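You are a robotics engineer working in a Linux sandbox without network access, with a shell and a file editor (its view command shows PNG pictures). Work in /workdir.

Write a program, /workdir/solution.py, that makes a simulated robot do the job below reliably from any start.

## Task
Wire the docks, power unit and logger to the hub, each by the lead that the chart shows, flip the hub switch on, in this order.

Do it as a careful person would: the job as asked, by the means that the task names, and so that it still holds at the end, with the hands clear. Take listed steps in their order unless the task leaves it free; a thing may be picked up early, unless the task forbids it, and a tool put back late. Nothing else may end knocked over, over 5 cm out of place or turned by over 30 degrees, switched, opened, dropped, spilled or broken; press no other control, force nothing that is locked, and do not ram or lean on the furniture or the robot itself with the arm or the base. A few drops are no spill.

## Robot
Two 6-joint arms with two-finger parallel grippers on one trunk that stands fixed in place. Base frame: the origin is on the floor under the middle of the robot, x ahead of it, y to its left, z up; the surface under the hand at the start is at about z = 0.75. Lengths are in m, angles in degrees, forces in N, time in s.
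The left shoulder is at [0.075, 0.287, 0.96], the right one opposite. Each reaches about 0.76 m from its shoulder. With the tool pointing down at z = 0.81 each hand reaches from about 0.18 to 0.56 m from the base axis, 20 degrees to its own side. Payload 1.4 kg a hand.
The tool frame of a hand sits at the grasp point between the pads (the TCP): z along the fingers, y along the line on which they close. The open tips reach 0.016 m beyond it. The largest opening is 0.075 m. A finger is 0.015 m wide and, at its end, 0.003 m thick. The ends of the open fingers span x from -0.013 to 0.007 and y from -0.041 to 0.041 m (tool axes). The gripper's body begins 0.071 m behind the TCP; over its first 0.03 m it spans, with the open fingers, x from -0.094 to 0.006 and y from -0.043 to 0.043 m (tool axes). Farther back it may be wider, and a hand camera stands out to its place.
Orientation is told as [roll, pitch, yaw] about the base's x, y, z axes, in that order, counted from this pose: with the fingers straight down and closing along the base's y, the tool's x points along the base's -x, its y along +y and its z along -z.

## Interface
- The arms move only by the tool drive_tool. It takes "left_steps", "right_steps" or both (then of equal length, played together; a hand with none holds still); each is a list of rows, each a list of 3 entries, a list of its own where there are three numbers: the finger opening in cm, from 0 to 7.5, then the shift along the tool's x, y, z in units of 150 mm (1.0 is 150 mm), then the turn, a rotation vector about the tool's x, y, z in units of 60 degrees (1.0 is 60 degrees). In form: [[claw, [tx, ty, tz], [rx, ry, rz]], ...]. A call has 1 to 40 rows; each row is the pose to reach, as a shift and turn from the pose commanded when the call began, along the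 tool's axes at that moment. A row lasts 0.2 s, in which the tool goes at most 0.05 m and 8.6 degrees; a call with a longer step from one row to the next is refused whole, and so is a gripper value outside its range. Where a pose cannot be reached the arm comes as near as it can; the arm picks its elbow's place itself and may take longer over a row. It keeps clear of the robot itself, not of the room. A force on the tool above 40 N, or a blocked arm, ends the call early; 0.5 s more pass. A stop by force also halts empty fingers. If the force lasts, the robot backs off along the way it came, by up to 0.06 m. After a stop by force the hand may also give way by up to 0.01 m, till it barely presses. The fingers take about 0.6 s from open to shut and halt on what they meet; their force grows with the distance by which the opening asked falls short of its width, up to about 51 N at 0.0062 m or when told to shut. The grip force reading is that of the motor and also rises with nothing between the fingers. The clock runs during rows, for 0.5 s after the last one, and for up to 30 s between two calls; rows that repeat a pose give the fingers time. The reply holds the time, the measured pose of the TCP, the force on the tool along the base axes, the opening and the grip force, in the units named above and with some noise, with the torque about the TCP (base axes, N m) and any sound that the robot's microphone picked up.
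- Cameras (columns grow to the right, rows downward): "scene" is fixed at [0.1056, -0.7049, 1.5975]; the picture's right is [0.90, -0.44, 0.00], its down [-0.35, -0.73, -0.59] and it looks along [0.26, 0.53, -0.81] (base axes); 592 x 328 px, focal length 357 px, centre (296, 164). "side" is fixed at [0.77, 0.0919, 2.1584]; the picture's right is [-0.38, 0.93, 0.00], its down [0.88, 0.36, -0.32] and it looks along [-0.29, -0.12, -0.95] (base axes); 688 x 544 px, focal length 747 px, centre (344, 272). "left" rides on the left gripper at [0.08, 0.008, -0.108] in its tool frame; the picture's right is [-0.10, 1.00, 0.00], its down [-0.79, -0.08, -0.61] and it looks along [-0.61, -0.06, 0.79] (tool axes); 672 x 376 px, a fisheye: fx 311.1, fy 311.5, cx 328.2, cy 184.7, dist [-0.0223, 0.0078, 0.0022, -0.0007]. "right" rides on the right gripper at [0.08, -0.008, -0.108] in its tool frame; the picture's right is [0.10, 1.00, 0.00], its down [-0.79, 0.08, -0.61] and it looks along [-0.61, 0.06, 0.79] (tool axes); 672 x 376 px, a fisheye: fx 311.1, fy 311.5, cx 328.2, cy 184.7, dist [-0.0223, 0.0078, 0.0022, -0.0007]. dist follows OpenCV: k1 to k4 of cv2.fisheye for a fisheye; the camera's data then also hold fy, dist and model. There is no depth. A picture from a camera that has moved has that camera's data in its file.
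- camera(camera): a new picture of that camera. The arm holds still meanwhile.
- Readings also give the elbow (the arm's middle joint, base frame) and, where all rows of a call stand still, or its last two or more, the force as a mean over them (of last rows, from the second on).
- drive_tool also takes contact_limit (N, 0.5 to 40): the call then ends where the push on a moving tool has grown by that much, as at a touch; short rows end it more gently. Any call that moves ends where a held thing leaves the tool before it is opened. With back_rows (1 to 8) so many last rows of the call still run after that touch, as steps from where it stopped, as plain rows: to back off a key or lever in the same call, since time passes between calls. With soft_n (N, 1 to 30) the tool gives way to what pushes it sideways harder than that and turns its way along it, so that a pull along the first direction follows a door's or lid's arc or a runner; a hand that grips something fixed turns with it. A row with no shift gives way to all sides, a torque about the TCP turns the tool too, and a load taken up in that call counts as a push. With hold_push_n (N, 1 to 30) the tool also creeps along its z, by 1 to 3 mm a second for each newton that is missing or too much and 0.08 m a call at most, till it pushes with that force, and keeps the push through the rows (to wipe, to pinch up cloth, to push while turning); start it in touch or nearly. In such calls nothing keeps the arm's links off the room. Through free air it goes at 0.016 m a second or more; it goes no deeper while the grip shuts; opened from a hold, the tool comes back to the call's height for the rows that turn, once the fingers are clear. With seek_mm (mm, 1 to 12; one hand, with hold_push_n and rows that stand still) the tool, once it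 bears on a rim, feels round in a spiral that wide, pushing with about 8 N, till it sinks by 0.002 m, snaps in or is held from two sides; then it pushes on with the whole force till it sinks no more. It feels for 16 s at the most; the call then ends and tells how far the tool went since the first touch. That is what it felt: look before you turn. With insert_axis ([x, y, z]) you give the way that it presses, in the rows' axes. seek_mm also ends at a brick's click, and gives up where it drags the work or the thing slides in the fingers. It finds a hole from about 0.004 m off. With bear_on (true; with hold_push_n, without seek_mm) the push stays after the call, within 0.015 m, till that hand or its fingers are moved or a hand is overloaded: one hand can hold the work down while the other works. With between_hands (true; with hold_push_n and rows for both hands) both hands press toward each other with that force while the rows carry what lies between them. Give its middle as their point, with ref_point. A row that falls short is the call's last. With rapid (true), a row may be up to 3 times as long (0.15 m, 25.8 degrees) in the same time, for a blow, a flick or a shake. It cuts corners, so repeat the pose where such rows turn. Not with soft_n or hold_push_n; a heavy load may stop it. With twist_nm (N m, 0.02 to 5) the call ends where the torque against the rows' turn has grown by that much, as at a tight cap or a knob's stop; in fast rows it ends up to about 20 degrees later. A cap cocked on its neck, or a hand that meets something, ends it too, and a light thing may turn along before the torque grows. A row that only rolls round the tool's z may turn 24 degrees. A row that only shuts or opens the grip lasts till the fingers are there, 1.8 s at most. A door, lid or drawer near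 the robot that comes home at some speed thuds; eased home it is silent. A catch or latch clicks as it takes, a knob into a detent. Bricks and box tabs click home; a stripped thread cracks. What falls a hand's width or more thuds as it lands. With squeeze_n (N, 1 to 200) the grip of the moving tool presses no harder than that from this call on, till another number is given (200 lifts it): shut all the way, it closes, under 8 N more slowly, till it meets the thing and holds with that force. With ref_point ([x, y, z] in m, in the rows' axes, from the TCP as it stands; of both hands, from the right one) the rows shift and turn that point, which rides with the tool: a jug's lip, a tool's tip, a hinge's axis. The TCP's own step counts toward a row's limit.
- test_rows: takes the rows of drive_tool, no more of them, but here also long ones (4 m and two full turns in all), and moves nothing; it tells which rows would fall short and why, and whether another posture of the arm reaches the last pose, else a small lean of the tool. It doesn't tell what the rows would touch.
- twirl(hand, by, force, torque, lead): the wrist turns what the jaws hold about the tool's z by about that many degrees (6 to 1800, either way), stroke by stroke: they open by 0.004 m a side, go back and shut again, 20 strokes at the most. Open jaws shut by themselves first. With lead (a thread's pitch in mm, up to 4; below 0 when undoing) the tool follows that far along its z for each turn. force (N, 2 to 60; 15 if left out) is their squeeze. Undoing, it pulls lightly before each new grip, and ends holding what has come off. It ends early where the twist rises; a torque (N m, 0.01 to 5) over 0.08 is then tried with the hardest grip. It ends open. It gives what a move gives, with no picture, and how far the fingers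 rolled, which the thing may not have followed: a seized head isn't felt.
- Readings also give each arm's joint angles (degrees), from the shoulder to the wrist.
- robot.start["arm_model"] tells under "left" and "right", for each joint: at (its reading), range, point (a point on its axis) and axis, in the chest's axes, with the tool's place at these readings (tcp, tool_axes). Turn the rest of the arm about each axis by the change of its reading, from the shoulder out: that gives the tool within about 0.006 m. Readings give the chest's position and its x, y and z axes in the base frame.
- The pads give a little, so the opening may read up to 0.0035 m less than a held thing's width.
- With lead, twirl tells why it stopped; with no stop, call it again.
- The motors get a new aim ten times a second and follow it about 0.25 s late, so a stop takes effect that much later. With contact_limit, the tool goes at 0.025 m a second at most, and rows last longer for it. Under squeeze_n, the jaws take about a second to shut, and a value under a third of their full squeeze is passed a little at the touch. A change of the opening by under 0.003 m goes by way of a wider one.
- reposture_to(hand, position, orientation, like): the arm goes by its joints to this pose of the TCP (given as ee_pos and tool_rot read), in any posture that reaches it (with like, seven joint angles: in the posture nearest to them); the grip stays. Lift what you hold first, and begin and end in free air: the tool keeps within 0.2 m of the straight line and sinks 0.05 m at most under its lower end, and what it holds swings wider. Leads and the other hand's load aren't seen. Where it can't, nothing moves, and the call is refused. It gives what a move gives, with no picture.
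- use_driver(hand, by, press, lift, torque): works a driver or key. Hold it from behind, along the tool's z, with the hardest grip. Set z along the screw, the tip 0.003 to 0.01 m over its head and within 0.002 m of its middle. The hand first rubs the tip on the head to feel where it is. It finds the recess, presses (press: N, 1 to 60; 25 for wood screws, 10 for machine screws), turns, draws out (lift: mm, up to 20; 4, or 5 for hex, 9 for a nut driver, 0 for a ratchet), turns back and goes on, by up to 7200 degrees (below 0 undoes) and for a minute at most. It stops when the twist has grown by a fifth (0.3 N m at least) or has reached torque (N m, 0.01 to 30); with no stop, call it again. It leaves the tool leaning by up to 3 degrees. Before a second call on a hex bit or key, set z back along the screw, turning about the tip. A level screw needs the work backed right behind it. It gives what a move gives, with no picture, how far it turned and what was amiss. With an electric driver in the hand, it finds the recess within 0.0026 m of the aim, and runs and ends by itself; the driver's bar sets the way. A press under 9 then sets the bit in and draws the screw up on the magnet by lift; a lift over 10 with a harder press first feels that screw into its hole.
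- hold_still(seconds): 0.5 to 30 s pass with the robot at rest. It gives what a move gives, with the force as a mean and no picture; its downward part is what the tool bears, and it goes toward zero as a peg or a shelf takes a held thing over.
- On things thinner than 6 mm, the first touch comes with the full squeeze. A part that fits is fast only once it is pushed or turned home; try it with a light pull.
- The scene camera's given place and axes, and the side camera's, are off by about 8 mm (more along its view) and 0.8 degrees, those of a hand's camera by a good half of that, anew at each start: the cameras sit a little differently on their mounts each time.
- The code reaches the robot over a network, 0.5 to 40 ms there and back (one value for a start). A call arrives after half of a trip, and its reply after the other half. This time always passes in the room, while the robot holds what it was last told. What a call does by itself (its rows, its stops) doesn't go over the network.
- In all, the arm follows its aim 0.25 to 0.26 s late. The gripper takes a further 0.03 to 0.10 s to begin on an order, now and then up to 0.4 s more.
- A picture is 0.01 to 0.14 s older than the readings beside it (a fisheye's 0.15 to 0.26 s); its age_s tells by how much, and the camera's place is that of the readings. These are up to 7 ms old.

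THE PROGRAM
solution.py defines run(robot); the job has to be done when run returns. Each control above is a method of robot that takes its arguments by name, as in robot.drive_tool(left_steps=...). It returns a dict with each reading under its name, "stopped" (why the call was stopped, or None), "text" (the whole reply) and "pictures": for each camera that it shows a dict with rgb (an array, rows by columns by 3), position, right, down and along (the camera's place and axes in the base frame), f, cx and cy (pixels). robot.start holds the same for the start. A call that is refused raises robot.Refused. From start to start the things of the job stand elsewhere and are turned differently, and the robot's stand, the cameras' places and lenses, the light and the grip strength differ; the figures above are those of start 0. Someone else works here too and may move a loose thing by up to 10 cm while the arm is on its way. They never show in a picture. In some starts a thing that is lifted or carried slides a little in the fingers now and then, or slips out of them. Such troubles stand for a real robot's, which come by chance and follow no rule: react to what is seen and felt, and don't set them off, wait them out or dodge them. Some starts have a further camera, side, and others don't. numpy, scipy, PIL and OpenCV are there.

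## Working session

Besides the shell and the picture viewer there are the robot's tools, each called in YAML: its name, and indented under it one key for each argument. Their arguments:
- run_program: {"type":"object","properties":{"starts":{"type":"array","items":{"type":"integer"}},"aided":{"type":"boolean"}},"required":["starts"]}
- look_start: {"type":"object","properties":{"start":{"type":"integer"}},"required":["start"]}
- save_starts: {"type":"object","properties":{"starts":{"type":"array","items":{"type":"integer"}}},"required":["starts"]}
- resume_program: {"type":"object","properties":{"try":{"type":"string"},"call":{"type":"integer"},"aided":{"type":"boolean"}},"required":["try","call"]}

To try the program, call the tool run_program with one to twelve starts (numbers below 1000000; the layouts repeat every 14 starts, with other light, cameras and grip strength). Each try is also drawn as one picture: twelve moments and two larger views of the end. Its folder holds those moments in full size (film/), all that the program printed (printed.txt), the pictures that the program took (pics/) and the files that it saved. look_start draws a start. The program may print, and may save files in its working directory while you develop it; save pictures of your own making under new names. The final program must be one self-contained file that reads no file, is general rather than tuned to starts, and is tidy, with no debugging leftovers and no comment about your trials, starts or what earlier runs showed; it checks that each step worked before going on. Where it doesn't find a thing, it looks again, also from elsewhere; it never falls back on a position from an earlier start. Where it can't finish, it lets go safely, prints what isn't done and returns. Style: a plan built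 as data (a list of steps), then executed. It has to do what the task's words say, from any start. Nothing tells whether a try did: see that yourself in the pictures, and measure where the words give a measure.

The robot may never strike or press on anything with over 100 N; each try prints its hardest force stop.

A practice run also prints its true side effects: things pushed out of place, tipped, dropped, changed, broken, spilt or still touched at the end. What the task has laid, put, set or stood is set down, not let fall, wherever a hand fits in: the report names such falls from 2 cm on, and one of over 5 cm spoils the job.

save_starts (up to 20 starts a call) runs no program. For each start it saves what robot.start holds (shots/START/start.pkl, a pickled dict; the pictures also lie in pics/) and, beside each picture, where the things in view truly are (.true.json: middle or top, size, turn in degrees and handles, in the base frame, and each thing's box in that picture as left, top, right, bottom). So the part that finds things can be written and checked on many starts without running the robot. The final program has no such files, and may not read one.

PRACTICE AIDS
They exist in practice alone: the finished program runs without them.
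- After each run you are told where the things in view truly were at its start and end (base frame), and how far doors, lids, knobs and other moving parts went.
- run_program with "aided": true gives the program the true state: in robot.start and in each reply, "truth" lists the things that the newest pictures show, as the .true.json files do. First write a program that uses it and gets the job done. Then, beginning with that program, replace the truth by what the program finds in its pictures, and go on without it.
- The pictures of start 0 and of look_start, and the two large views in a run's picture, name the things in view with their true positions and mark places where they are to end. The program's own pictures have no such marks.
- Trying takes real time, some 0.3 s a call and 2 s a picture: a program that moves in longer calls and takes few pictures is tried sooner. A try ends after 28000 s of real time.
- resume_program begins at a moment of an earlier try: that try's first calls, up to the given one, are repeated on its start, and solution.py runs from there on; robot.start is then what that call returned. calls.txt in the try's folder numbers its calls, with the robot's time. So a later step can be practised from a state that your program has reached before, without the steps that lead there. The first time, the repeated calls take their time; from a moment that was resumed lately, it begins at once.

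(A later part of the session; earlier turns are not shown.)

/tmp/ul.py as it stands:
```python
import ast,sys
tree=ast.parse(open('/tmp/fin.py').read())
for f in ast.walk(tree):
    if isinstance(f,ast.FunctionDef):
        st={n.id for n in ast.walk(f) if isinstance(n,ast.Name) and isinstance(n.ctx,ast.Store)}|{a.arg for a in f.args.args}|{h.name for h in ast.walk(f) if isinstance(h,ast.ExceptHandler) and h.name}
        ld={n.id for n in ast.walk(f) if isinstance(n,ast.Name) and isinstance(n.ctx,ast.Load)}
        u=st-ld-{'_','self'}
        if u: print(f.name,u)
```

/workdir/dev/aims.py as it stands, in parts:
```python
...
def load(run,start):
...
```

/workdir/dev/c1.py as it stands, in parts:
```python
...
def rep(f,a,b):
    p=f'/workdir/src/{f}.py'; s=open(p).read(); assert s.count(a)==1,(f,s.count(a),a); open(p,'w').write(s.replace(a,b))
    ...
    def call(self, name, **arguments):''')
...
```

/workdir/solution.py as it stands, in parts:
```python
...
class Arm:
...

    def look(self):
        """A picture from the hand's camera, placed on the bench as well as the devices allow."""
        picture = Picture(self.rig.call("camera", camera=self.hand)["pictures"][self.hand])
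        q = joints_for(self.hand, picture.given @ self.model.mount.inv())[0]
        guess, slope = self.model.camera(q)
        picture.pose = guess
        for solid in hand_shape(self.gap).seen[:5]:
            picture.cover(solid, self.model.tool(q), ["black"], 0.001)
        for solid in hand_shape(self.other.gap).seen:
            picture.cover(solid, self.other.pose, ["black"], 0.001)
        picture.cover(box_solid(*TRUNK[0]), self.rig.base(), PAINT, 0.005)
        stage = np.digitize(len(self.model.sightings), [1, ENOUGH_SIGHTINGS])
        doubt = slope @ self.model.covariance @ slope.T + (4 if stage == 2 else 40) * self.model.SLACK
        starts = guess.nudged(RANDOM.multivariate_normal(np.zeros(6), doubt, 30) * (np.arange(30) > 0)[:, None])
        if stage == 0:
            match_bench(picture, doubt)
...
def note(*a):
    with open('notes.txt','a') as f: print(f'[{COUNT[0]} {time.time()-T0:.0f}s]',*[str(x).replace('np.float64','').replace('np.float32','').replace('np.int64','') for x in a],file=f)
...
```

```bash
cd /workdir/runs/056_start31; grep -v "way out\|travel" notes.txt | cut -c1-220
```

```text
[645 18s] a 0 [  2.9  28.9  99.1  32.   51.6 -51.7] (72, 0.76) [ 0.2 -0.6 -0.2]mm [-0.   0.1  0.1]deg
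[647 21s] a 2 [  2.8  28.9  99.1  31.9  51.6 -51.6] (69, 0.73) [ 0.1 -0.6 -0.1]mm [-0.   0.   0.1]deg
[650 23s] b 0 [  6.3  65.5  36.8  74.9  47.  -79.4] (15, 0.27) [0. 0. 0.]mm [0. 0. 0.]deg
[652 26s] b 2 [  6.3  65.5  37.1  74.6  47.  -79.4] (38, 0.69) [-0.6  0.7 -0.1]mm [ 0.1  0.1 -0.1]deg
[655 28s] b 0 [  0.4  54.7  56.6  71.   45.3 -82.2] (36, 0.75) [-1.2 -0.2 -0.7]mm [ 0.1  0.1 -0.1]deg
[657 31s] b 2 [  0.4  54.6  56.6  70.7  45.3 -82.2] (32, 0.65) [-0.2 -0.4 -0.4]mm [ 0.  0. -0.]deg
[660 33s] b 0 [  0.4  54.6  55.8  60.4  45.  -82. ] (41, 0.69) [ 0.3 -0.3 -0.1]mm [ 0. -0.  0.]deg
[662 35s] b 2 [  0.4  54.6  55.6  60.6  45.  -82.2] (41, 0.67) [ 0.4 -0.5  0.1]mm [-0.  0. -0.]deg
[665 38s] b 0 [  0.4  54.8  55.5  80.6  45.1 -82.1] (46, 0.67) [ 0.3 -0.  -0.4]mm [ 0.1 -0.1 -0.1]deg
[667 40s] b 2 [  0.4  54.8  55.4  80.6  45.  -82.3] (45, 0.68) [ 0.6 -0.1 -0. ]mm [ 0.1 -0.1 -0.1]deg
[670 43s] b 0 [  0.4  54.4  56.1  70.5  44.9 -81.9] (35, 0.69) [-0.1 -0.3 -0.1]mm [ 0. -0. -0.]deg
[672 45s] b 2 [  0.4  54.6  55.8  70.8  44.9 -82.1] (34, 0.67) [-0.1 -0.4 -0.1]mm [-0.  -0.  -0.1]deg
[675 47s] b 0 [  0.4  54.6  55.7  70.9  45.  -70.2] (42, 0.69) [-0.1 -0.1 -0.3]mm [ 0.  -0.  -0.1]deg
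[677 50s] b 2 [  0.4  54.6  55.8  70.9  44.9 -70.3] (39, 0.63) [ 0.2 -0.1 -0. ]mm [-0.  -0.1 -0.1]deg
```

```bash
cd /workdir/dev; cat > t656.py <<'E'
import re,glob,numpy as np,collections
n=collections.Counter(); bad=collections.Counter()
for f in glob.glob('/workdir/runs/03[78]_start*/notes.txt'):
    for l in open(f):
        kind=l.split('] ',1)[-1].split(' ')[0]
        for a,s in re.findall(r'\((\d+), (0\.\d+)\)',l):
            a,s=int(a),float(s)
            if s>0 and a/s>35:
                n[kind]+=1; bad[kind]+=s<0.45
print({k:(bad[k],n[k]) for k in n})
E
python3 t656.py; cat > t657.py <<'E'
from rb import *
f=open('/workdir/runs/056_start31/log.pkl','rb')
while True:
    try: n,name,a,r=pickle.load(f)
    except EOFError: break
    if name=='drive_tool' and 648<n<656: print(n,len(a['left_steps']),r['clock'],r['left_joint angles'],r['text'][-400:])
    if name=='hold_still' and n<658: print(n,r['clock'],r['left_joint angles'])
E
python3 t657.py
```

```text
{'left': (0, 91), 'right': (0, 91), 'search': (1, 226), 'inspect': (2, 277), 'measure': (8, 909), 'knob': (0, 26)}
646 718.8 [2.9, 28.9, 0.0, 99.1, 31.9, 51.7, -51.6]
649 7 720.9 [6.3, 65.6, 0.0, 36.5, 75.0, 47.0, -79.5] 2, -6.5]
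right_force: [0.3, 0.1, 0.2]
right_moment: [0.01, 0.03, -0.01]
right_finger_gap: 0.0169
right_grasp_force: 0.1
right_joint angles: [-6.6, -1.5, 0.0, 100.3, 75.0, 89.2, -0.1]
right_elbow: [0.0731, -0.3011, 1.2239]
left joints allow a turn about the tool's z of: [30.0, -10.0]
chest position: [-0.0001, 0.0, 0.96]
chest axes: [[1.0, 0.0, 0.0], [0.0, 1.0, 0.0], [0.0, 0.0, 1.0]]
stops so far: 1
651 723.6 [6.3, 65.6, 0.0, 36.9, 74.8, 47.0, -79.4]
654 5 725.3 [0.4, 54.6, 0.0, 56.7, 70.9, 45.3, -82.2]  -6.5]
right_force: [0.7, 0.9, -0.3]
right_moment: [0.02, -0.01, 0.01]
right_finger_gap: 0.0169
right_grasp_force: 0.1
right_joint angles: [-6.6, -1.5, 0.0, 100.2, 75.0, 89.2, -0.1]
right_elbow: [0.0731, -0.3011, 1.2239]
left joints allow a turn about the tool's z of: [30.0, -210.0]
chest position: [-0.0001, 0.0, 0.96]
chest axes: [[1.0, 0.0, 0.0], [0.0, 1.0, 0.0], [0.0, 0.0, 1.0]]
stops so far: 1
656 728.0 [0.4, 54.6, 0.0, 56.6, 70.8, 45.3, -82.2]
```

```bash
cd /workdir/dev; cat > c18.py <<'E'
from c1 import *
rep(A,'''    def look(self):
        """A picture from the hand's camera, placed on the bench as well as the devices allow."""
''','''    def look(self, patient=True):
        """A picture from the hand's camera, placed on the bench as well as the devices allow.

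        If many of their edges are in view and do not fit, the arm may not have been at rest, so it looks again.
        """
''')
rep(A,'''        else:
            picture.pose = guess
''','''        elif patient and stage == 2 and agree > 35 * share and share <= 0.5:
            note('look again', picture.quality)  #D
            self.rig.call("hold_still", seconds=1.5)
            return self.look(patient=False)
        else:
            picture.pose = guess
''')
E
python3 c18.py; cd ..; cat src/0_head.txt; cat src/final.sh; src/final.sh; python3 dev/names.py solution.py; python3 /tmp/ul.py; awk 'length>120' solution.py; wc solution.py; grep -n "note(\|show(\|glance(" solution.py
```

```text
"""Wires the docks, the power unit and the logger to the hub, then switches the hub on.

PLAN, at the end of this file, lists the steps, and Job carries them out. The hands' cameras first
find the devices, which also tells where the hands truly are. For each plug the robot then
  1. finds it on the table by its colour and shape, and picks it up,
  2. passes it from hand to hand until it is held so that it can go in upright,
  3. measures it in the fingers and against its socket, with both hands' cameras,
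  4. presses it in until it is heard to snap.
A plug that is dropped, or heard to come out again, is put back before the job goes on.

Lengths are in metres, forces in newtons, and angles in degrees but for rotation vectors.
"""
#!/bin/bash
# final.sh [target]: the tidy build
cd /workdir/src; T=${1:-../solution.py}
(cat 0_head.txt; cat [a-z]_*.py | grep -v '#D$') > $T; python3 -m py_compile $T
unused ['DEVICE_TOP', 'run']
unused methods ['calibrate', 'straighten', 'switch_on', 'wire']
unused attrs []
unknown attrs []
  2393  15096 125663 solution.py
```

```bash
cd /workdir; sed -i 's/^A plug that is dropped, or heard to come out again, is put back before the job goes on\./A plug that is dropped, or heard to come out again, is put back before the job goes on. Plugs that\nare seen to lean in the docks are set upright before the switch is slid to ON./' src/0_head.txt; src/final.sh; head -14 solution.py; cp -r src bak/src_13; cp solution.py bak/final_3.py; python3 -c "import solution"
```

```text
"""Wires the docks, the power unit and the logger to the hub, then switches the hub on.

PLAN, at the end of this file, lists the steps, and Job carries them out. The hands' cameras first
find the devices, which also tells where the hands truly are. For each plug the robot then
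  1. finds it on the table by its colour and shape, and picks it up,
  2. passes it from hand to hand until it is held so that it can go in upright,
  3. measures it in the fingers and against its socket, with both hands' cameras,
  4. presses it in until it is heard to snap.
A plug that is dropped, or heard to come out again, is put back before the job goes on. Plugs that
are seen to lean in the docks are set upright before the switch is slid to ON.

Lengths are in metres, forces in newtons, and angles in degrees but for rotation vectors.
"""
import re
```

run_program:
  starts: [107,108,109,110,111,112,113]

```text
start 107: the program ran to its end; ended at 1497 s after 1266 calls; force stops 0; side effects: none; picture: runs/057_start107/film.png
truly, at the start (base frame, m): red lead middle [0.255, 0.072, 0.753]; red plug middle [0.276, -0.092, 0.754], turned -173.0 degrees; red plug middle [0.227, 0.233, 0.755], turned 11.0 degrees; yellow lead middle [0.319, -0.381, 0.754]; yellow plug middle [0.336, -0.218, 0.755], turned -4.0 degrees; yellow plug middle [0.302, -0.544, 0.754], turned 175.0 degrees; green lead middle [0.24, 0.164, 0.752]; green plug middle [0.194, 0.006, 0.754], turned 164.0 degrees; green plug middle [0.287, 0.321, 0.754], turned -16.0 degrees; blue lead middle [0.341, -0.355, 0.754]; blue plug middle [0.288, -0.2, 0.754], turned 16.0 degrees; blue plug middle [0.393, -0.51, 0.754], turned -163.0 degrees; black lead middle [0.387, 0.1, 0.753]; black plug middle [0.348, -0.061, 0.755], turned 166.0 degrees; black plug middle [0.427, 0.26, 0.755], turned -14.0 degrees; white lead middle [0.361, -0.307, 0.753]
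truly, at the end (base frame, m): red lead middle [0.449, 0.035, 0.812]; red plug middle [0.438, -0.039, 0.791], turned 179.0 degrees; red plug middle [0.514, 0.06, 0.793], turned 0.0 degrees; yellow lead middle [0.471, -0.101, 0.825]; yellow plug middle [0.437, -0.073, 0.791], turned -1.0 degrees; yellow plug middle [0.513, -0.04, 0.792], turned 2.0 degrees; green lead middle [0.463, -0.163, 0.808]; green plug middle [0.438, -0.107, 0.791], turned 179.0 degrees; green plug middle [0.514, -0.14, 0.793], turned -180.0 degrees; blue lead middle [0.499, -0.165, 0.808]; blue plug middle [0.438, -0.141, 0.791], turned 179.0 degrees; blue plug middle [0.513, -0.24, 0.792], turned 1.0 degrees; black lead middle [0.47, 0.085, 0.858]; black plug middle [0.438, -0.005, 0.791], turned 165.0 degrees; black plug middle [0.46, 0.185, 0.791], turned -60.0 degrees; white lead middle [0.456, -0.269, 0.864]
Plugged the yellow lead into '2'.
Plugged the yellow lead into 'yellow dock'.
Plugged the green lead into '3'.
Setback: the fingers are 10.0 mm apart, which does not fit the plug.
Plugged the green lead into 'green dock'.
Plugged the red lead into '1'.
Plugged the red lead into 'red dock'.
Plugged the blue lead into '4'.
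Setback: there is no room on the plug for the other hand.
Plugged the blue lead into 'blue dock'.
Plugged the black lead into 'POWER'.
Plugged the black lead into 'power unit'.
Plugged the white lead into 'DATA'.
Plugged the white lead into 'logger'.
All six leads snapped in at both ends, and the switch is on.

start 108: the program ran to its end; ended at 1531 s after 1292 calls; force stops 0; side effects: none; picture: runs/057_start108/film.png
truly, at the start (base frame, m): red lead middle [0.223, 0.101, 0.752]; red plug middle [0.212, -0.063, 0.754], turned 176.0 degrees; red plug middle [0.233, 0.265, 0.754], turned -4.0 degrees; yellow lead middle [0.286, -0.187, 0.752]; yellow plug middle [0.309, -0.024, 0.754], turned -8.0 degrees; yellow plug middle [0.266, -0.349, 0.754], turned 172.0 degrees; green lead middle [0.257, 0.16, 0.752]; green plug middle [0.248, -0.004, 0.754], turned 177.0 degrees; green plug middle [0.267, 0.324, 0.754], turned -3.0 degrees; blue lead middle [0.341, -0.218, 0.755]; blue plug middle [0.375, -0.058, 0.754], turned -10.0 degrees; blue plug middle [0.316, -0.381, 0.754], turned 170.0 degrees; black lead middle [0.274, 0.099, 0.753]; black plug middle [0.263, -0.066, 0.755], turned 176.0 degrees; black plug middle [0.286, 0.264, 0.755], turned -4.0 degrees; white lead middle [0.408, -0.315, 0.753]
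truly, at the end (base frame, m): red lead middle [0.487, 0.049, 0.876]; red plug middle [0.438, 0.011, 0.791], turned -1.0 degrees; red plug middle [0.513, 0.11, 0.792], turned 1.0 degrees; yellow lead middle [0.452, 0.021, 0.815]; yellow plug middle [0.438, -0.023, 0.791], turned -2.0 degrees; yellow plug middle [0.514, 0.011, 0.793], turned 0.0 degrees; green lead middle [0.476, -0.122, 0.816]; green plug middle [0.438, -0.057, 0.792], turned 179.0 degrees; green plug middle [0.513, -0.09, 0.792], turned -179.0 degrees; blue lead middle [0.487, -0.128, 0.835]; blue plug middle [0.438, -0.091, 0.791], turned 0.0 degrees; blue plug middle [0.513, -0.19, 0.792], turned 0.0 degrees; black lead middle [0.446, 0.141, 0.867]; black plug middle [0.437, 0.046, 0.792], turned 163.0 degrees; black plug middle [0.46, 0.235, 0.791], turned -60.0 degrees; white lead middle [0.437, -0.219, 0.861]
Plugged the yellow lead into '2'.
Plugged the yellow lead into 'yellow dock'.
Plugged the green lead into '3'.
Plugged the green lead into 'green dock'.
Plugged the red lead into '1'.
Plugged the red lead into 'red dock'.
Plugged the blue lead into '4'.
Plugged the blue lead into 'blue dock'.
Plugged the black lead into 'POWER'.
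Plugged the black lead into 'power unit'.
Plugged the white lead into 'DATA'.
Plugged the white lead into 'logger'.
All six leads snapped in at both ends, and the switch is on.

start 109: the program ran to its end; ended at 1345 s after 1108 calls; force stops 0; side effects: none; picture: runs/057_start109/film.png
truly, at the start (base frame, m): red lead middle [0.405, 0.182, 0.752]; red plug middle [0.354, 0.025, 0.754], turned 163.0 degrees; red plug middle [0.455, 0.338, 0.754], turned -18.0 degrees; yellow lead middle [0.39, -0.206, 0.752]; yellow plug middle [0.397, -0.041, 0.754], turned -2.0 degrees; yellow plug middle [0.386, -0.37, 0.754], turned -179.0 degrees; green lead middle [0.265, 0.194, 0.752]; green plug middle [0.248, 0.03, 0.754], turned 174.0 degrees; green plug middle [0.284, 0.357, 0.754], turned -6.0 degrees; blue lead middle [0.35, -0.243, 0.752]; blue plug middle [0.358, -0.078, 0.754], turned -3.0 degrees; blue plug middle [0.341, -0.407, 0.754], turned 177.0 degrees; black lead middle [0.409, 0.21, 0.754]; black plug middle [0.42, 0.045, 0.755], turned -178.0 degrees; black plug middle [0.398, 0.374, 0.755], turned 3.0 degrees; white lead middle [0.411, -0.271, 0.753]
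truly, at the end (base frame, m): red lead middle [0.534, 0.094, 0.824]; red plug middle [0.488, 0.011, 0.791], turned 2.0 degrees; red plug middle [0.562, 0.11, 0.793], turned -180.0 degrees; yellow lead middle [0.528, 0.013, 0.844]; yellow plug middle [0.488, -0.023, 0.791], turned 1.0 degrees; yellow plug middle [0.563, 0.01, 0.792], turned 2.0 degrees; green lead middle [0.536, -0.037, 0.836]; green plug middle [0.487, -0.057, 0.792], turned 180.0 degrees; green plug middle [0.563, -0.09, 0.793], turned 178.0 degrees; blue lead middle [0.563, -0.113, 0.824]; blue plug middle [0.488, -0.091, 0.791], turned 178.0 degrees; blue plug middle [0.563, -0.19, 0.792], turned 178.0 degrees; black lead middle [0.5, 0.142, 0.866]; black plug middle [0.488, 0.045, 0.791], turned 104.0 degrees; black plug middle [0.509, 0.235, 0.791], turned 30.0 degrees; white lead middle [0.495, -0.226, 0.865]
Plugged the yellow lead into '2'.
Plugged the yellow lead into 'yellow dock'.
Plugged the green lead into '3'.
Plugged the green lead into 'green dock'.
Plugged the red lead into '1'.
Setback: the left arm cannot go there: the arm would meet the robot's body.
Plugged the red lead into 'red dock'.
Plugged the blue lead into '4'.
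Plugged the blue lead into 'blue dock'.
Plugged the black lead into 'POWER'.
Plugged the black lead into 'power unit'.
Plugged the white lead into 'DATA'.
Plugged the white lead into 'logger'.
All six leads snapped in at both ends, and the switch is on.

start 110: the program ran to its end; ended at 1998 s after 1647 calls; force stops 0; side effects: none; picture: runs/057_start110/film.png
truly, at the start (base frame, m): red lead middle [0.249, 0.04, 0.752]; red plug middle [0.255, -0.125, 0.754], turned -178.0 degrees; red plug middle [0.242, 0.204, 0.754], turned 2.0 degrees; yellow lead middle [0.196, -0.388, 0.752]; yellow plug middle [0.214, -0.224, 0.754], turned -6.0 degrees; yellow plug middle [0.18, -0.551, 0.754], turned 174.0 degrees; green lead middle [0.187, 0.042, 0.752]; green plug middle [0.178, -0.123, 0.754], turned 177.0 degrees; green plug middle [0.198, 0.206, 0.754], turned -3.0 degrees; blue lead middle [0.319, -0.441, 0.752]; blue plug middle [0.273, -0.283, 0.754], turned 15.0 degrees; blue plug middle [0.362, -0.599, 0.754], turned -164.0 degrees; black lead middle [0.353, 0.099, 0.753]; black plug middle [0.324, -0.064, 0.755], turned 170.0 degrees; black plug middle [0.382, 0.262, 0.755], turned -10.0 degrees; white lead middle [0.308, -0.346, 0.754]
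truly, at the end (base frame, m): red lead middle [0.467, -0.047, 0.82]; red plug middle [0.387, -0.089, 0.792], turned 180.0 degrees; red plug middle [0.463, 0.01, 0.792], turned -180.0 degrees; yellow lead middle [0.413, -0.094, 0.806]; yellow plug middle [0.388, -0.124, 0.791], turned 0.0 degrees; yellow plug middle [0.464, -0.09, 0.792], turned 178.0 degrees; green lead middle [0.436, -0.144, 0.873]; green plug middle [0.388, -0.156, 0.791], turned -180.0 degrees; green plug middle [0.463, -0.19, 0.792], turned -180.0 degrees; blue lead middle [0.466, -0.222, 0.815]; blue plug middle [0.388, -0.191, 0.792], turned 179.0 degrees; blue plug middle [0.463, -0.29, 0.792], turned 180.0 degrees; black lead middle [0.398, 0.045, 0.866]; black plug middle [0.388, -0.054, 0.791], turned 165.0 degrees; black plug middle [0.41, 0.135, 0.791], turned -90.0 degrees; white lead middle [0.433, -0.322, 0.841]
Plugged the yellow lead into '2'.
Plugged the yellow lead into 'yellow dock'.
Setback: the green plug lies where no hand can take it.
Setback: the green plug lies where no hand can take it.
Plugged the green lead into 'green dock'.
The socket 'yellow dock' is empty again.
Setback: the yellow plug is no longer where it was.
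Setback: the yellow plug is no longer where it was.
Setback: the yellow lead's USB-C plug was not found.
The socket '2' is empty again.
Plugged the yellow lead into '2'.
Plugged the yellow lead into 'yellow dock'.
Setback: the green lead's USB-A plug was not found.
The socket 'green dock' is empty again.
Plugged the green lead into 'green dock'.
Plugged the green lead into '3'.
Plugged the red lead into '1'.
Plugged the red lead into 'red dock'.
Plugged the blue lead into '4'.
Setback: the fingers are 0.0 mm apart, which does not fit the plug.
Plugged the blue lead into 'blue dock'.
Plugged the black lead into 'POWER'.
Plugged the black lead into 'power unit'.
Plugged the white lead into 'DATA'.
Setback: the left arm cannot go there: the arm would meet the robot's body.
Plugged the white lead into 'logger'.
All six leads snapped in at both ends, and the switch is on.

start 111: the program ran to its end; ended at 1510 s after 1242 calls; force stops 0; side effects: none; picture: runs/057_start111/film.png
truly, at the start (base frame, m): red lead middle [0.363, 0.121, 0.752]; red plug middle [0.356, -0.043, 0.754], turned 178.0 degrees; red plug middle [0.368, 0.286, 0.754], turned -2.0 degrees; yellow lead middle [0.273, -0.262, 0.752]; yellow plug middle [0.283, -0.098, 0.754], turned -3.0 degrees; yellow plug middle [0.264, -0.426, 0.754], turned 177.0 degrees; green lead middle [0.294, 0.147, 0.754]; green plug middle [0.265, -0.015, 0.755], turned 175.0 degrees; green plug middle [0.333, 0.305, 0.754], turned -11.0 degrees; blue lead middle [0.358, -0.288, 0.752]; blue plug middle [0.359, -0.123, 0.754], turned -1.0 degrees; blue plug middle [0.356, -0.452, 0.754], turned 179.0 degrees; black lead middle [0.281, 0.118, 0.753]; black plug middle [0.314, -0.043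, 0.755], turned -167.0 degrees; black plug middle [0.271, 0.282, 0.755], turned -1.0 degrees; white lead middle [0.41, -0.345, 0.753]
truly, at the end (base frame, m): red lead middle [0.556, -0.017, 0.856]; red plug middle [0.488, -0.039, 0.791], turned 1.0 degrees; red plug middle [0.563, 0.06, 0.792], turned 0.0 degrees; yellow lead middle [0.548, -0.086, 0.844]; yellow plug middle [0.488, -0.073, 0.791], turned -1.0 degrees; yellow plug middle [0.564, -0.04, 0.793], turned 3.0 degrees; green lead middle [0.518, -0.099, 0.87]; green plug middle [0.488, -0.107, 0.791], turned -178.0 degrees; green plug middle [0.562, -0.14, 0.792], turned 180.0 degrees; blue lead middle [0.543, -0.176, 0.873]; blue plug middle [0.488, -0.141, 0.791], turned 179.0 degrees; blue plug middle [0.563, -0.24, 0.792], turned -179.0 degrees; black lead middle [0.491, 0.09, 0.867]; black plug middle [0.488, -0.005, 0.791], turned 165.0 degrees; black plug middle [0.51, 0.185, 0.792], turned -60.0 degrees; white lead middle [0.524, -0.254, 0.834]
Plugged the yellow lead into '2'.
Setback: the fingers are 4.8 mm apart, which does not fit the plug.
Plugged the yellow lead into 'yellow dock'.
Plugged the green lead into '3'.
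Plugged the green lead into 'green dock'.
Plugged the red lead into '1'.
Plugged the red lead into 'red dock'.
Plugged the blue lead into '4'.
Plugged the blue lead into 'blue dock'.
Plugged the black lead into 'POWER'.
Plugged the black lead into 'power unit'.
Setback: stopped in row 7 (left hand): the held thing left the tool; the commanded pose is now the measured one.
Plugged the white lead into 'DATA'.
Setback: the fingers are 4.5 mm apart, which does not fit the plug.
Setback: something holds the hand back.
Plugged the white lead into 'logger'.
All six leads snapped in at both ends, and the switch is on.

start 112: the program ran to its end; ended at 1454 s after 1204 calls; force stops 0; side effects: none; picture: runs/057_start112/film.png
truly, at the start (base frame, m): red lead middle [0.281, 0.067, 0.752]; red plug middle [0.269, -0.095, 0.754], turned 171.0 degrees; red plug middle [0.273, 0.229, 0.754], turned 2.0 degrees; yellow lead middle [0.307, -0.35, 0.752]; yellow plug middle [0.306, -0.185, 0.754], turned 1.0 degrees; yellow plug middle [0.31, -0.514, 0.754], turned -179.0 degrees; green lead middle [0.294, 0.172, 0.754]; green plug middle [0.256, 0.012, 0.755], turned 166.0 degrees; green plug middle [0.333, 0.331, 0.754], turned -14.0 degrees; blue lead middle [0.386, -0.348, 0.752]; blue plug middle [0.379, -0.184, 0.754], turned 2.0 degrees; blue plug middle [0.391, -0.512, 0.754], turned -178.0 degrees; black lead middle [0.319, 0.084, 0.753]; black plug middle [0.31, -0.081, 0.755], turned 177.0 degrees; black plug middle [0.329, 0.249, 0.755], turned -3.0 degrees; white lead middle [0.43, -0.282, 0.753]
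truly, at the end (base frame, m): red lead middle [0.557, -0.021, 0.85]; red plug middle [0.488, -0.039, 0.791], turned 1.0 degrees; red plug middle [0.563, 0.06, 0.792], turned 0.0 degrees; yellow lead middle [0.511, -0.042, 0.845]; yellow plug middle [0.488, -0.073, 0.791], turned -1.0 degrees; yellow plug middle [0.563, -0.04, 0.792], turned 1.0 degrees; green lead middle [0.538, -0.168, 0.842]; green plug middle [0.488, -0.107, 0.791], turned -179.0 degrees; green plug middle [0.563, -0.14, 0.792], turned 179.0 degrees; blue lead middle [0.523, -0.197, 0.839]; blue plug middle [0.488, -0.14, 0.791], turned -179.0 degrees; blue plug middle [0.562, -0.24, 0.793], turned 1.0 degrees; black lead middle [0.493, 0.088, 0.868]; black plug middle [0.487, -0.005, 0.791], turned 165.0 degrees; black plug middle [0.51, 0.184, 0.792], turned -61.0 degrees; white lead middle [0.517, -0.255, 0.845]
Plugged the yellow lead into '2'.
Setback: the yellow plug has turned in the fingers.
Plugged the yellow lead into 'yellow dock'.
Plugged the green lead into '3'.
Plugged the green lead into 'green dock'.
Plugged the red lead into '1'.
Plugged the red lead into 'red dock'.
Plugged the blue lead into '4'.
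Setback: there is no room on the plug for the other hand.
Setback: the fingers are 0.0 mm apart, which does not fit the plug.
Setback: there is no room on the plug for the other hand.
Plugged the blue lead into 'blue dock'.
Plugged the black lead into 'POWER'.
Plugged the black lead into 'power unit'.
Setback: there is no room on the plug for the other hand.
Plugged the white lead into 'logger'.
Plugged the white lead into 'DATA'.
All six leads snapped in at both ends, and the switch is on.

start 113: the program ran to its end; ended at 1694 s after 1447 calls; force stops 0; side effects: none; picture: runs/057_start113/film.png
truly, at the start (base frame, m): red lead middle [0.334, 0.072, 0.752]; red plug middle [0.334, -0.092, 0.754], turned -180.0 degrees; red plug middle [0.333, 0.237, 0.754], turned 0.0 degrees; yellow lead middle [0.293, -0.284, 0.752]; yellow plug middle [0.281, -0.119, 0.754], turned 4.0 degrees; yellow plug middle [0.306, -0.447, 0.754], turned -176.0 degrees; green lead middle [0.295, 0.143, 0.752]; green plug middle [0.308, -0.021, 0.754], turned -176.0 degrees; green plug middle [0.283, 0.307, 0.754], turned 4.0 degrees; blue lead middle [0.383, -0.231, 0.752]; blue plug middle [0.378, -0.066, 0.754], turned 2.0 degrees; blue plug middle [0.387, -0.395, 0.754], turned -178.0 degrees; black lead middle [0.414, 0.185, 0.753]; black plug middle [0.418, 0.02, 0.755], turned -179.0 degrees; black plug middle [0.412, 0.351, 0.755], turned 1.0 degrees; white lead middle [0.443, -0.345, 0.753]
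truly, at the end (base frame, m): red lead middle [0.561, -0.012, 0.852]; red plug middle [0.488, -0.039, 0.791], turned 1.0 degrees; red plug middle [0.563, 0.06, 0.793], turned 2.0 degrees; yellow lead middle [0.505, -0.04, 0.813]; yellow plug middle [0.488, -0.073, 0.791], turned -1.0 degrees; yellow plug middle [0.563, -0.04, 0.792], turned 178.0 degrees; green lead middle [0.525, -0.142, 0.876]; green plug middle [0.487, -0.107, 0.791], turned -180.0 degrees; green plug middle [0.559, -0.14, 0.794], turned 178.0 degrees; blue lead middle [0.542, -0.192, 0.871]; blue plug middle [0.488, -0.141, 0.791], turned -1.0 degrees; blue plug middle [0.563, -0.24, 0.792], turned -180.0 degrees; black lead middle [0.493, 0.09, 0.867]; black plug middle [0.487, -0.005, 0.791], turned 165.0 degrees; black plug middle [0.51, 0.185, 0.791], turned -10.0 degrees; white lead middle [0.508, -0.272, 0.866]
Plugged the yellow lead into '2'.
Plugged the yellow lead into 'yellow dock'.
Setback: stopped in row 1 (left hand): the held thing left the tool; the commanded pose is now the measured one.
Plugged the green lead into '3'.
Setback: the fingers are 13.8 mm apart, which does not fit the plug.
Plugged the green lead into 'green dock'.
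The socket '3' is empty again.
Setback: the fingers are 0.0 mm apart, which does not fit the plug.
Plugged the green lead into '3'.
Plugged the red lead into '1'.
Setback: stopped in row 2 (left hand): the held thing left the tool; the commanded pose is now the measured one.
Plugged the red lead into 'red dock'.
Plugged the blue lead into '4'.
Plugged the blue lead into 'blue dock'.
Plugged the black lead into 'POWER'.
Plugged the black lead into 'power unit'.
Plugged the white lead into 'DATA'.
Plugged the white lead into 'logger'.
All six leads snapped in at both ends, and the switch is on.
```

```bash
cd /workdir/dev; cat sw.py yk.py; python3 sw.py 057 107 108 109 110 111 112 113; cp ../view/a.png ../view/sw.png; ls ../runs/057_start113/film | tail -5; python3 yk.py 057_start113 "[0.563,-0.14,0.795]" 1440 2>&1 | tail -3
```

```text
import sys,glob,os,cv2,numpy as np
# the last two pictures of each try, cropped round the orange knob
run=sys.argv[1]; rows=[]
for s in sys.argv[2:]:
    fs=sorted(glob.glob(f'/workdir/runs/{run}_start{s}/pics/*.png'),key=lambda f:int(os.path.basename(f).split('_')[0]))[-2:]
    ims=[]
    for f in fs:
        im=cv2.imread(f); c=im[20:200,228:428]
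        c=cv2.resize(c,None,fx=2,fy=2,interpolation=cv2.INTER_CUBIC); cv2.putText(c,f'{s} {os.path.basename(f)}',(3,14),0,0.5,(0,255,255),1); ims.append(c)
    rows.append(np.hstack(ims))
while len(rows)%2: rows.append(rows[0]*0)
cv2.imwrite('/workdir/view/a.png',np.vstack([np.hstack(rows[i:i+2]) for i in range(0,len(rows),2)]))
import sys,glob,os,cv2,json,numpy as np
# crops of a base-frame point in the late hand pictures of a try
run=sys.argv[1]; P=np.array(eval(sys.argv[2])); lo=int(sys.argv[3]); ims=[]
for f in sorted(glob.glob(f'/workdir/runs/{run}/pics/*.png'),key=lambda f:int(os.path.basename(f).split('_')[0])):
    n=int(os.path.basename(f).split('_')[0])
    if n<lo: continue
    d=json.load(open(f[:-4]+'.json'))
    if 'dist' not in d: continue
    v=P-d['position']; c=np.array([v@d['right'],v@d['down'],v@d['along']])
    if c[2]<0.03 or np.linalg.norm(v)>0.3: continue
    px=cv2.fisheye.projectPoints(c[None,None],np.zeros(3),np.zeros(3),np.array([[d['f'],0,d['cx']],[0,d['fy'],d['cy']],[0,0,1]]),np.array(d['dist']))[0][0,0]
    if not(40<px[0]<630 and 20<px[1]<356): continue
    sc=3*np.linalg.norm(v)/0.2
    im=cv2.warpAffine(cv2.imread(f),np.float32([[sc,0,160-px[0]*sc],[0,sc,160-px[1]*sc]]),(320,320),flags=cv2.INTER_CUBIC)
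    cv2.putText(im,os.path.basename(f),(3,14),0,0.5,(0,255,255),1); ims.append(im)
ims=[ims[i] for i in np.unique(np.linspace(0,len(ims)-1,12).round().astype(int))]
while len(ims)%4: ims.append(ims[0]*0)
cv2.imwrite('/workdir/view/a.png',np.vstack([np.hstack(ims[i:i+4]) for i in range(0,len(ims),4)]))
07_740s.png
08_918s.png
09_1137s.png
10_1400s.png
11_1694s.png
```

View /workdir/view/sw.png

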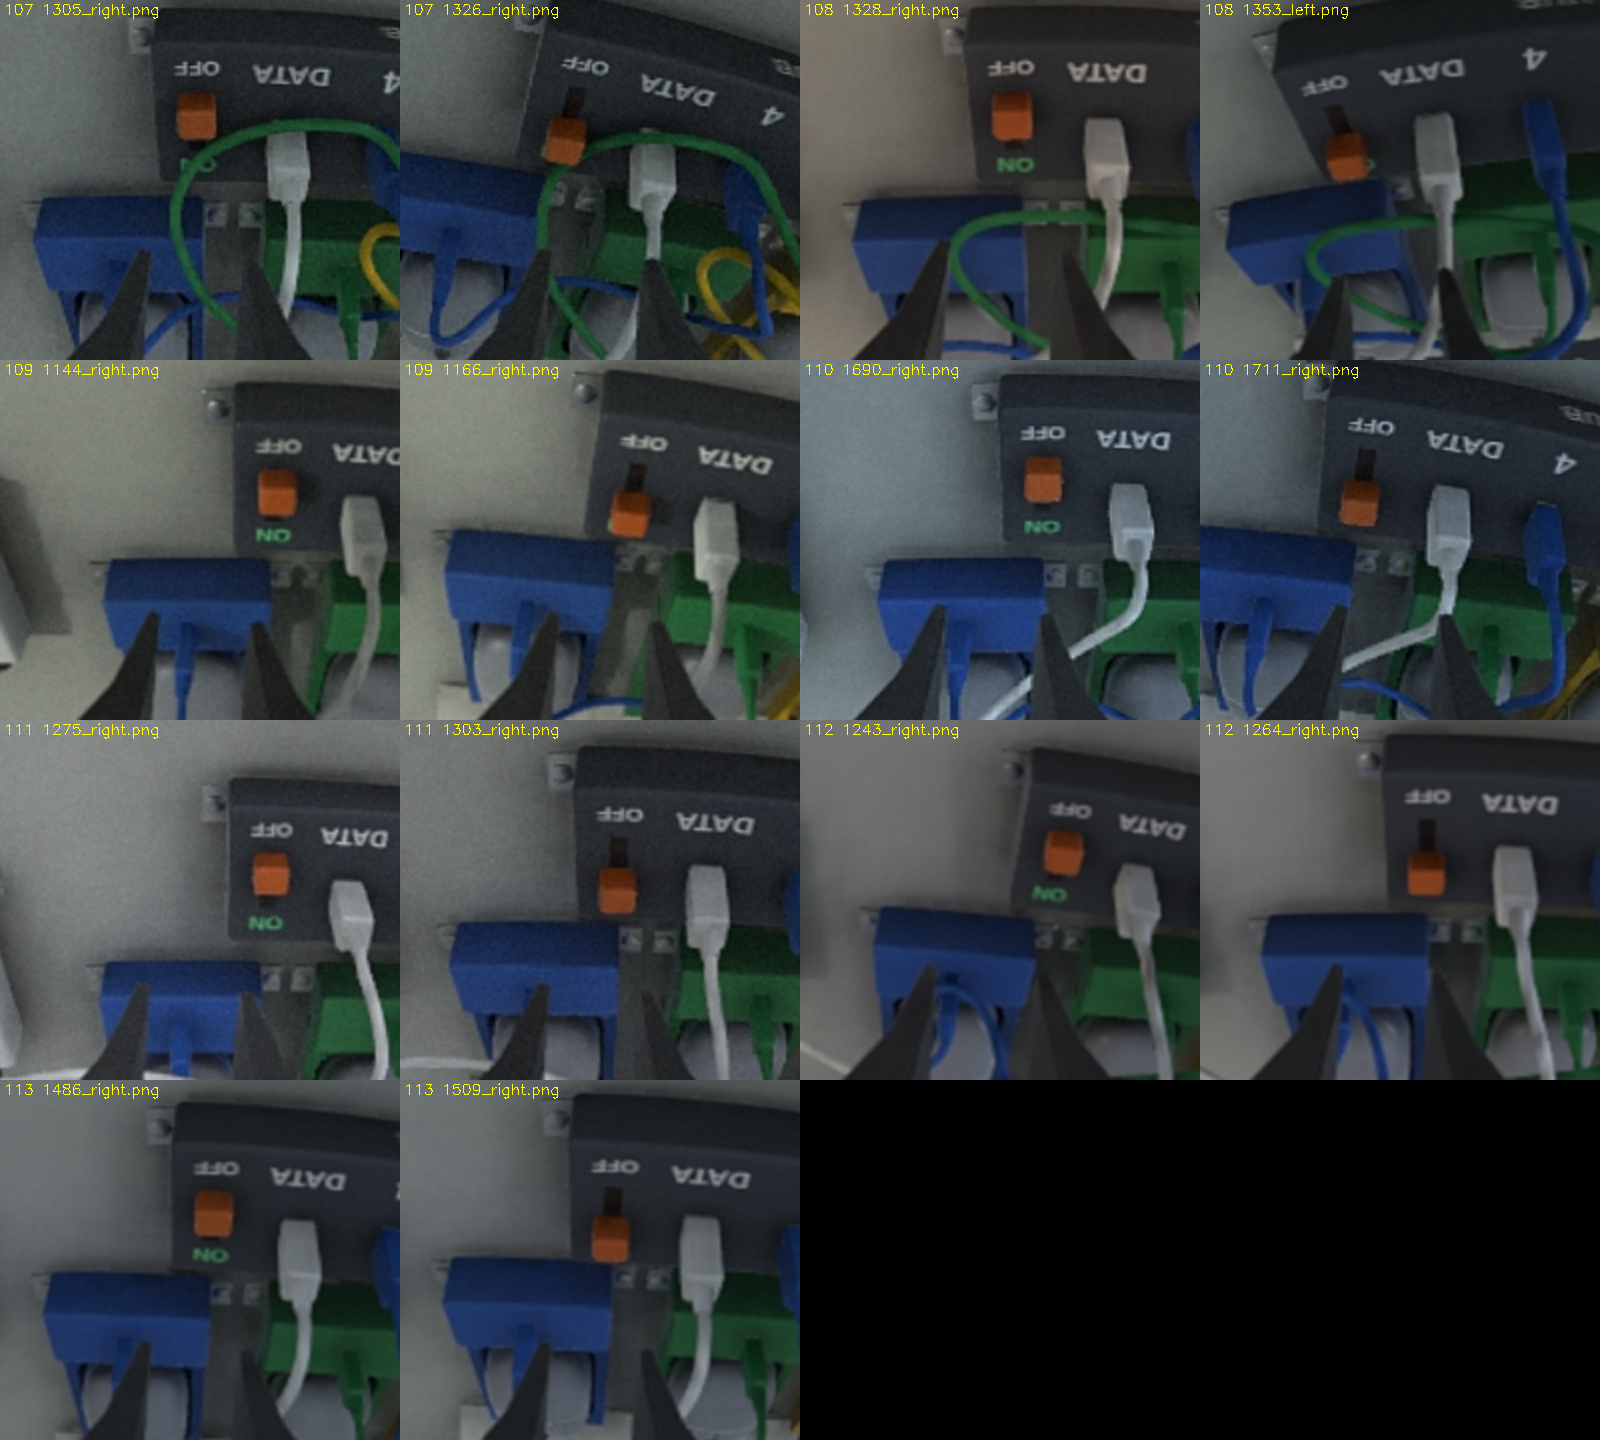

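```bash
cd /workdir/dev; python3 yk.py 057_start113 "[0.563,-0.14,0.795]" 1400; ls ../runs/057_start113/pics | grep png | sort -n | tail -14
```

```text
1403_left.png
1404_right.png
1417_right.png
1418_left.png
1427_right.png
1428_left.png
1457_left.png
1462_left.png
1467_left.png
1469_left.png
1476_right.png
1481_right.png
1486_right.png
1509_right.png
```

View /workdir/view/a.png

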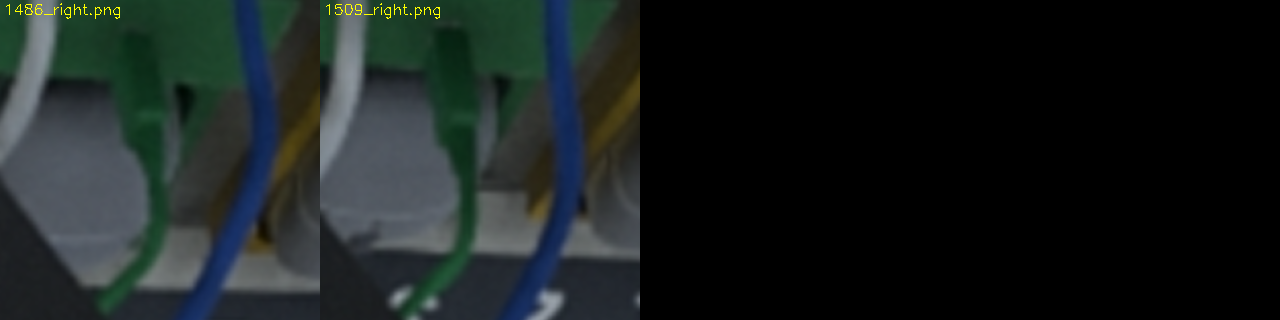

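```bash
cd /workdir/dev; cat rb.py; sed 's/>0.3: continue/>0.5: continue/' yk.py > yk2.py; python3 yk2.py 057_start113 "[0.563,-0.14,0.795]" 1450
```

```text
# rebuild the calibration of a try that has no log, from its pictures
import sys,glob,json,os,pickle,cv2,numpy as np,importlib.util,tempfile
os.system("cd /workdir/src; cat [a-z]_*.py dbg.py > /tmp/dbgbuild.py")
os.chdir(tempfile.mkdtemp())
spec=importlib.util.spec_from_file_location('s','/tmp/dbgbuild.py'); S=importlib.util.module_from_spec(spec); spec.loader.exec_module(S)
from scipy.spatial.transform import Rotation
def data(f):
    d=json.load(open(f[:-4]+'.json')); d['rgb']=cv2.imread(f)[...,::-1].copy(); return d
def build(run,start,upto=75):
    robot=S.Fake(start); job=S.Job(robot)
    fs=sorted(glob.glob(f'/workdir/runs/{run}_start{start}/pics/*.png'),key=lambda f:int(os.path.basename(f).split('_')[0]))
    def look(f):
        hand=f[:-4].split('_')[-1]; arm=job.arms[hand]; d=data(f)
        tool=S.Picture(d).given@arm.model.mount.inv()
        job.rig.readings[hand+'_ee_pos']=tool.p; job.rig.readings[hand+'_tool_rot']=Rotation.from_matrix(tool.R@S.DOWN).as_euler('xyz',degrees=True)
        arm.aim=arm.read
        robot.next={'pictures':{hand:d},'text':''}; return arm,arm.look()
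    for f in fs:
        n=int(os.path.basename(f).split('_')[0])
        if 0<n<=upto: look(f)
    return job,lambda n:look([f for f in fs if int(os.path.basename(f).split('_')[0])==n][0])
```

View /workdir/view/a.png

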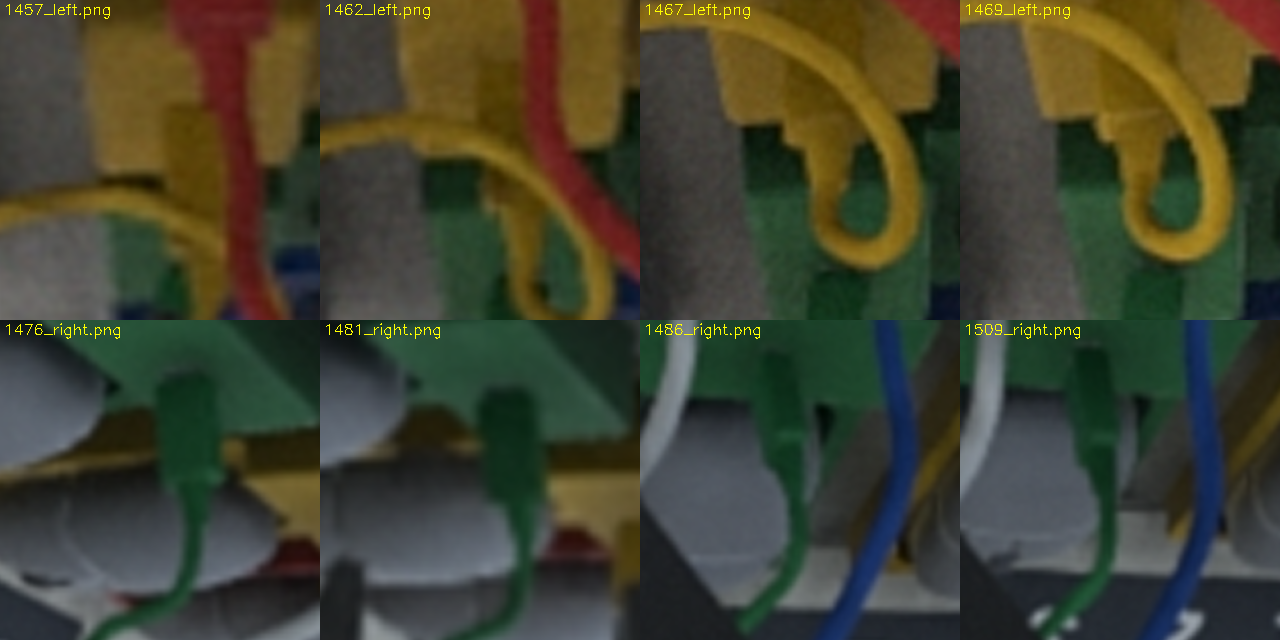

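save_starts:
  starts: [107,108,109,110,111,112,113]

```text
shots/107: start.pkl, pics/000_scene.true.json, pics/000_right.true.json, pics/000_left.true.json, pics/000_side.true.json
shots/108: start.pkl, pics/000_scene.true.json, pics/000_right.true.json, pics/000_left.true.json, pics/000_side.true.json
shots/109: start.pkl, pics/000_scene.true.json, pics/000_right.true.json, pics/000_left.true.json, pics/000_side.true.json
shots/110: start.pkl, pics/000_scene.true.json, pics/000_right.true.json, pics/000_left.true.json, pics/000_side.true.json
shots/111: start.pkl, pics/000_scene.true.json, pics/000_right.true.json, pics/000_left.true.json, pics/000_side.true.json
shots/112: start.pkl, pics/000_scene.true.json, pics/000_right.true.json, pics/000_left.true.json, pics/000_side.true.json
shots/113: start.pkl, pics/000_scene.true.json, pics/000_right.true.json, pics/000_left.true.json, pics/000_side.true.json
```

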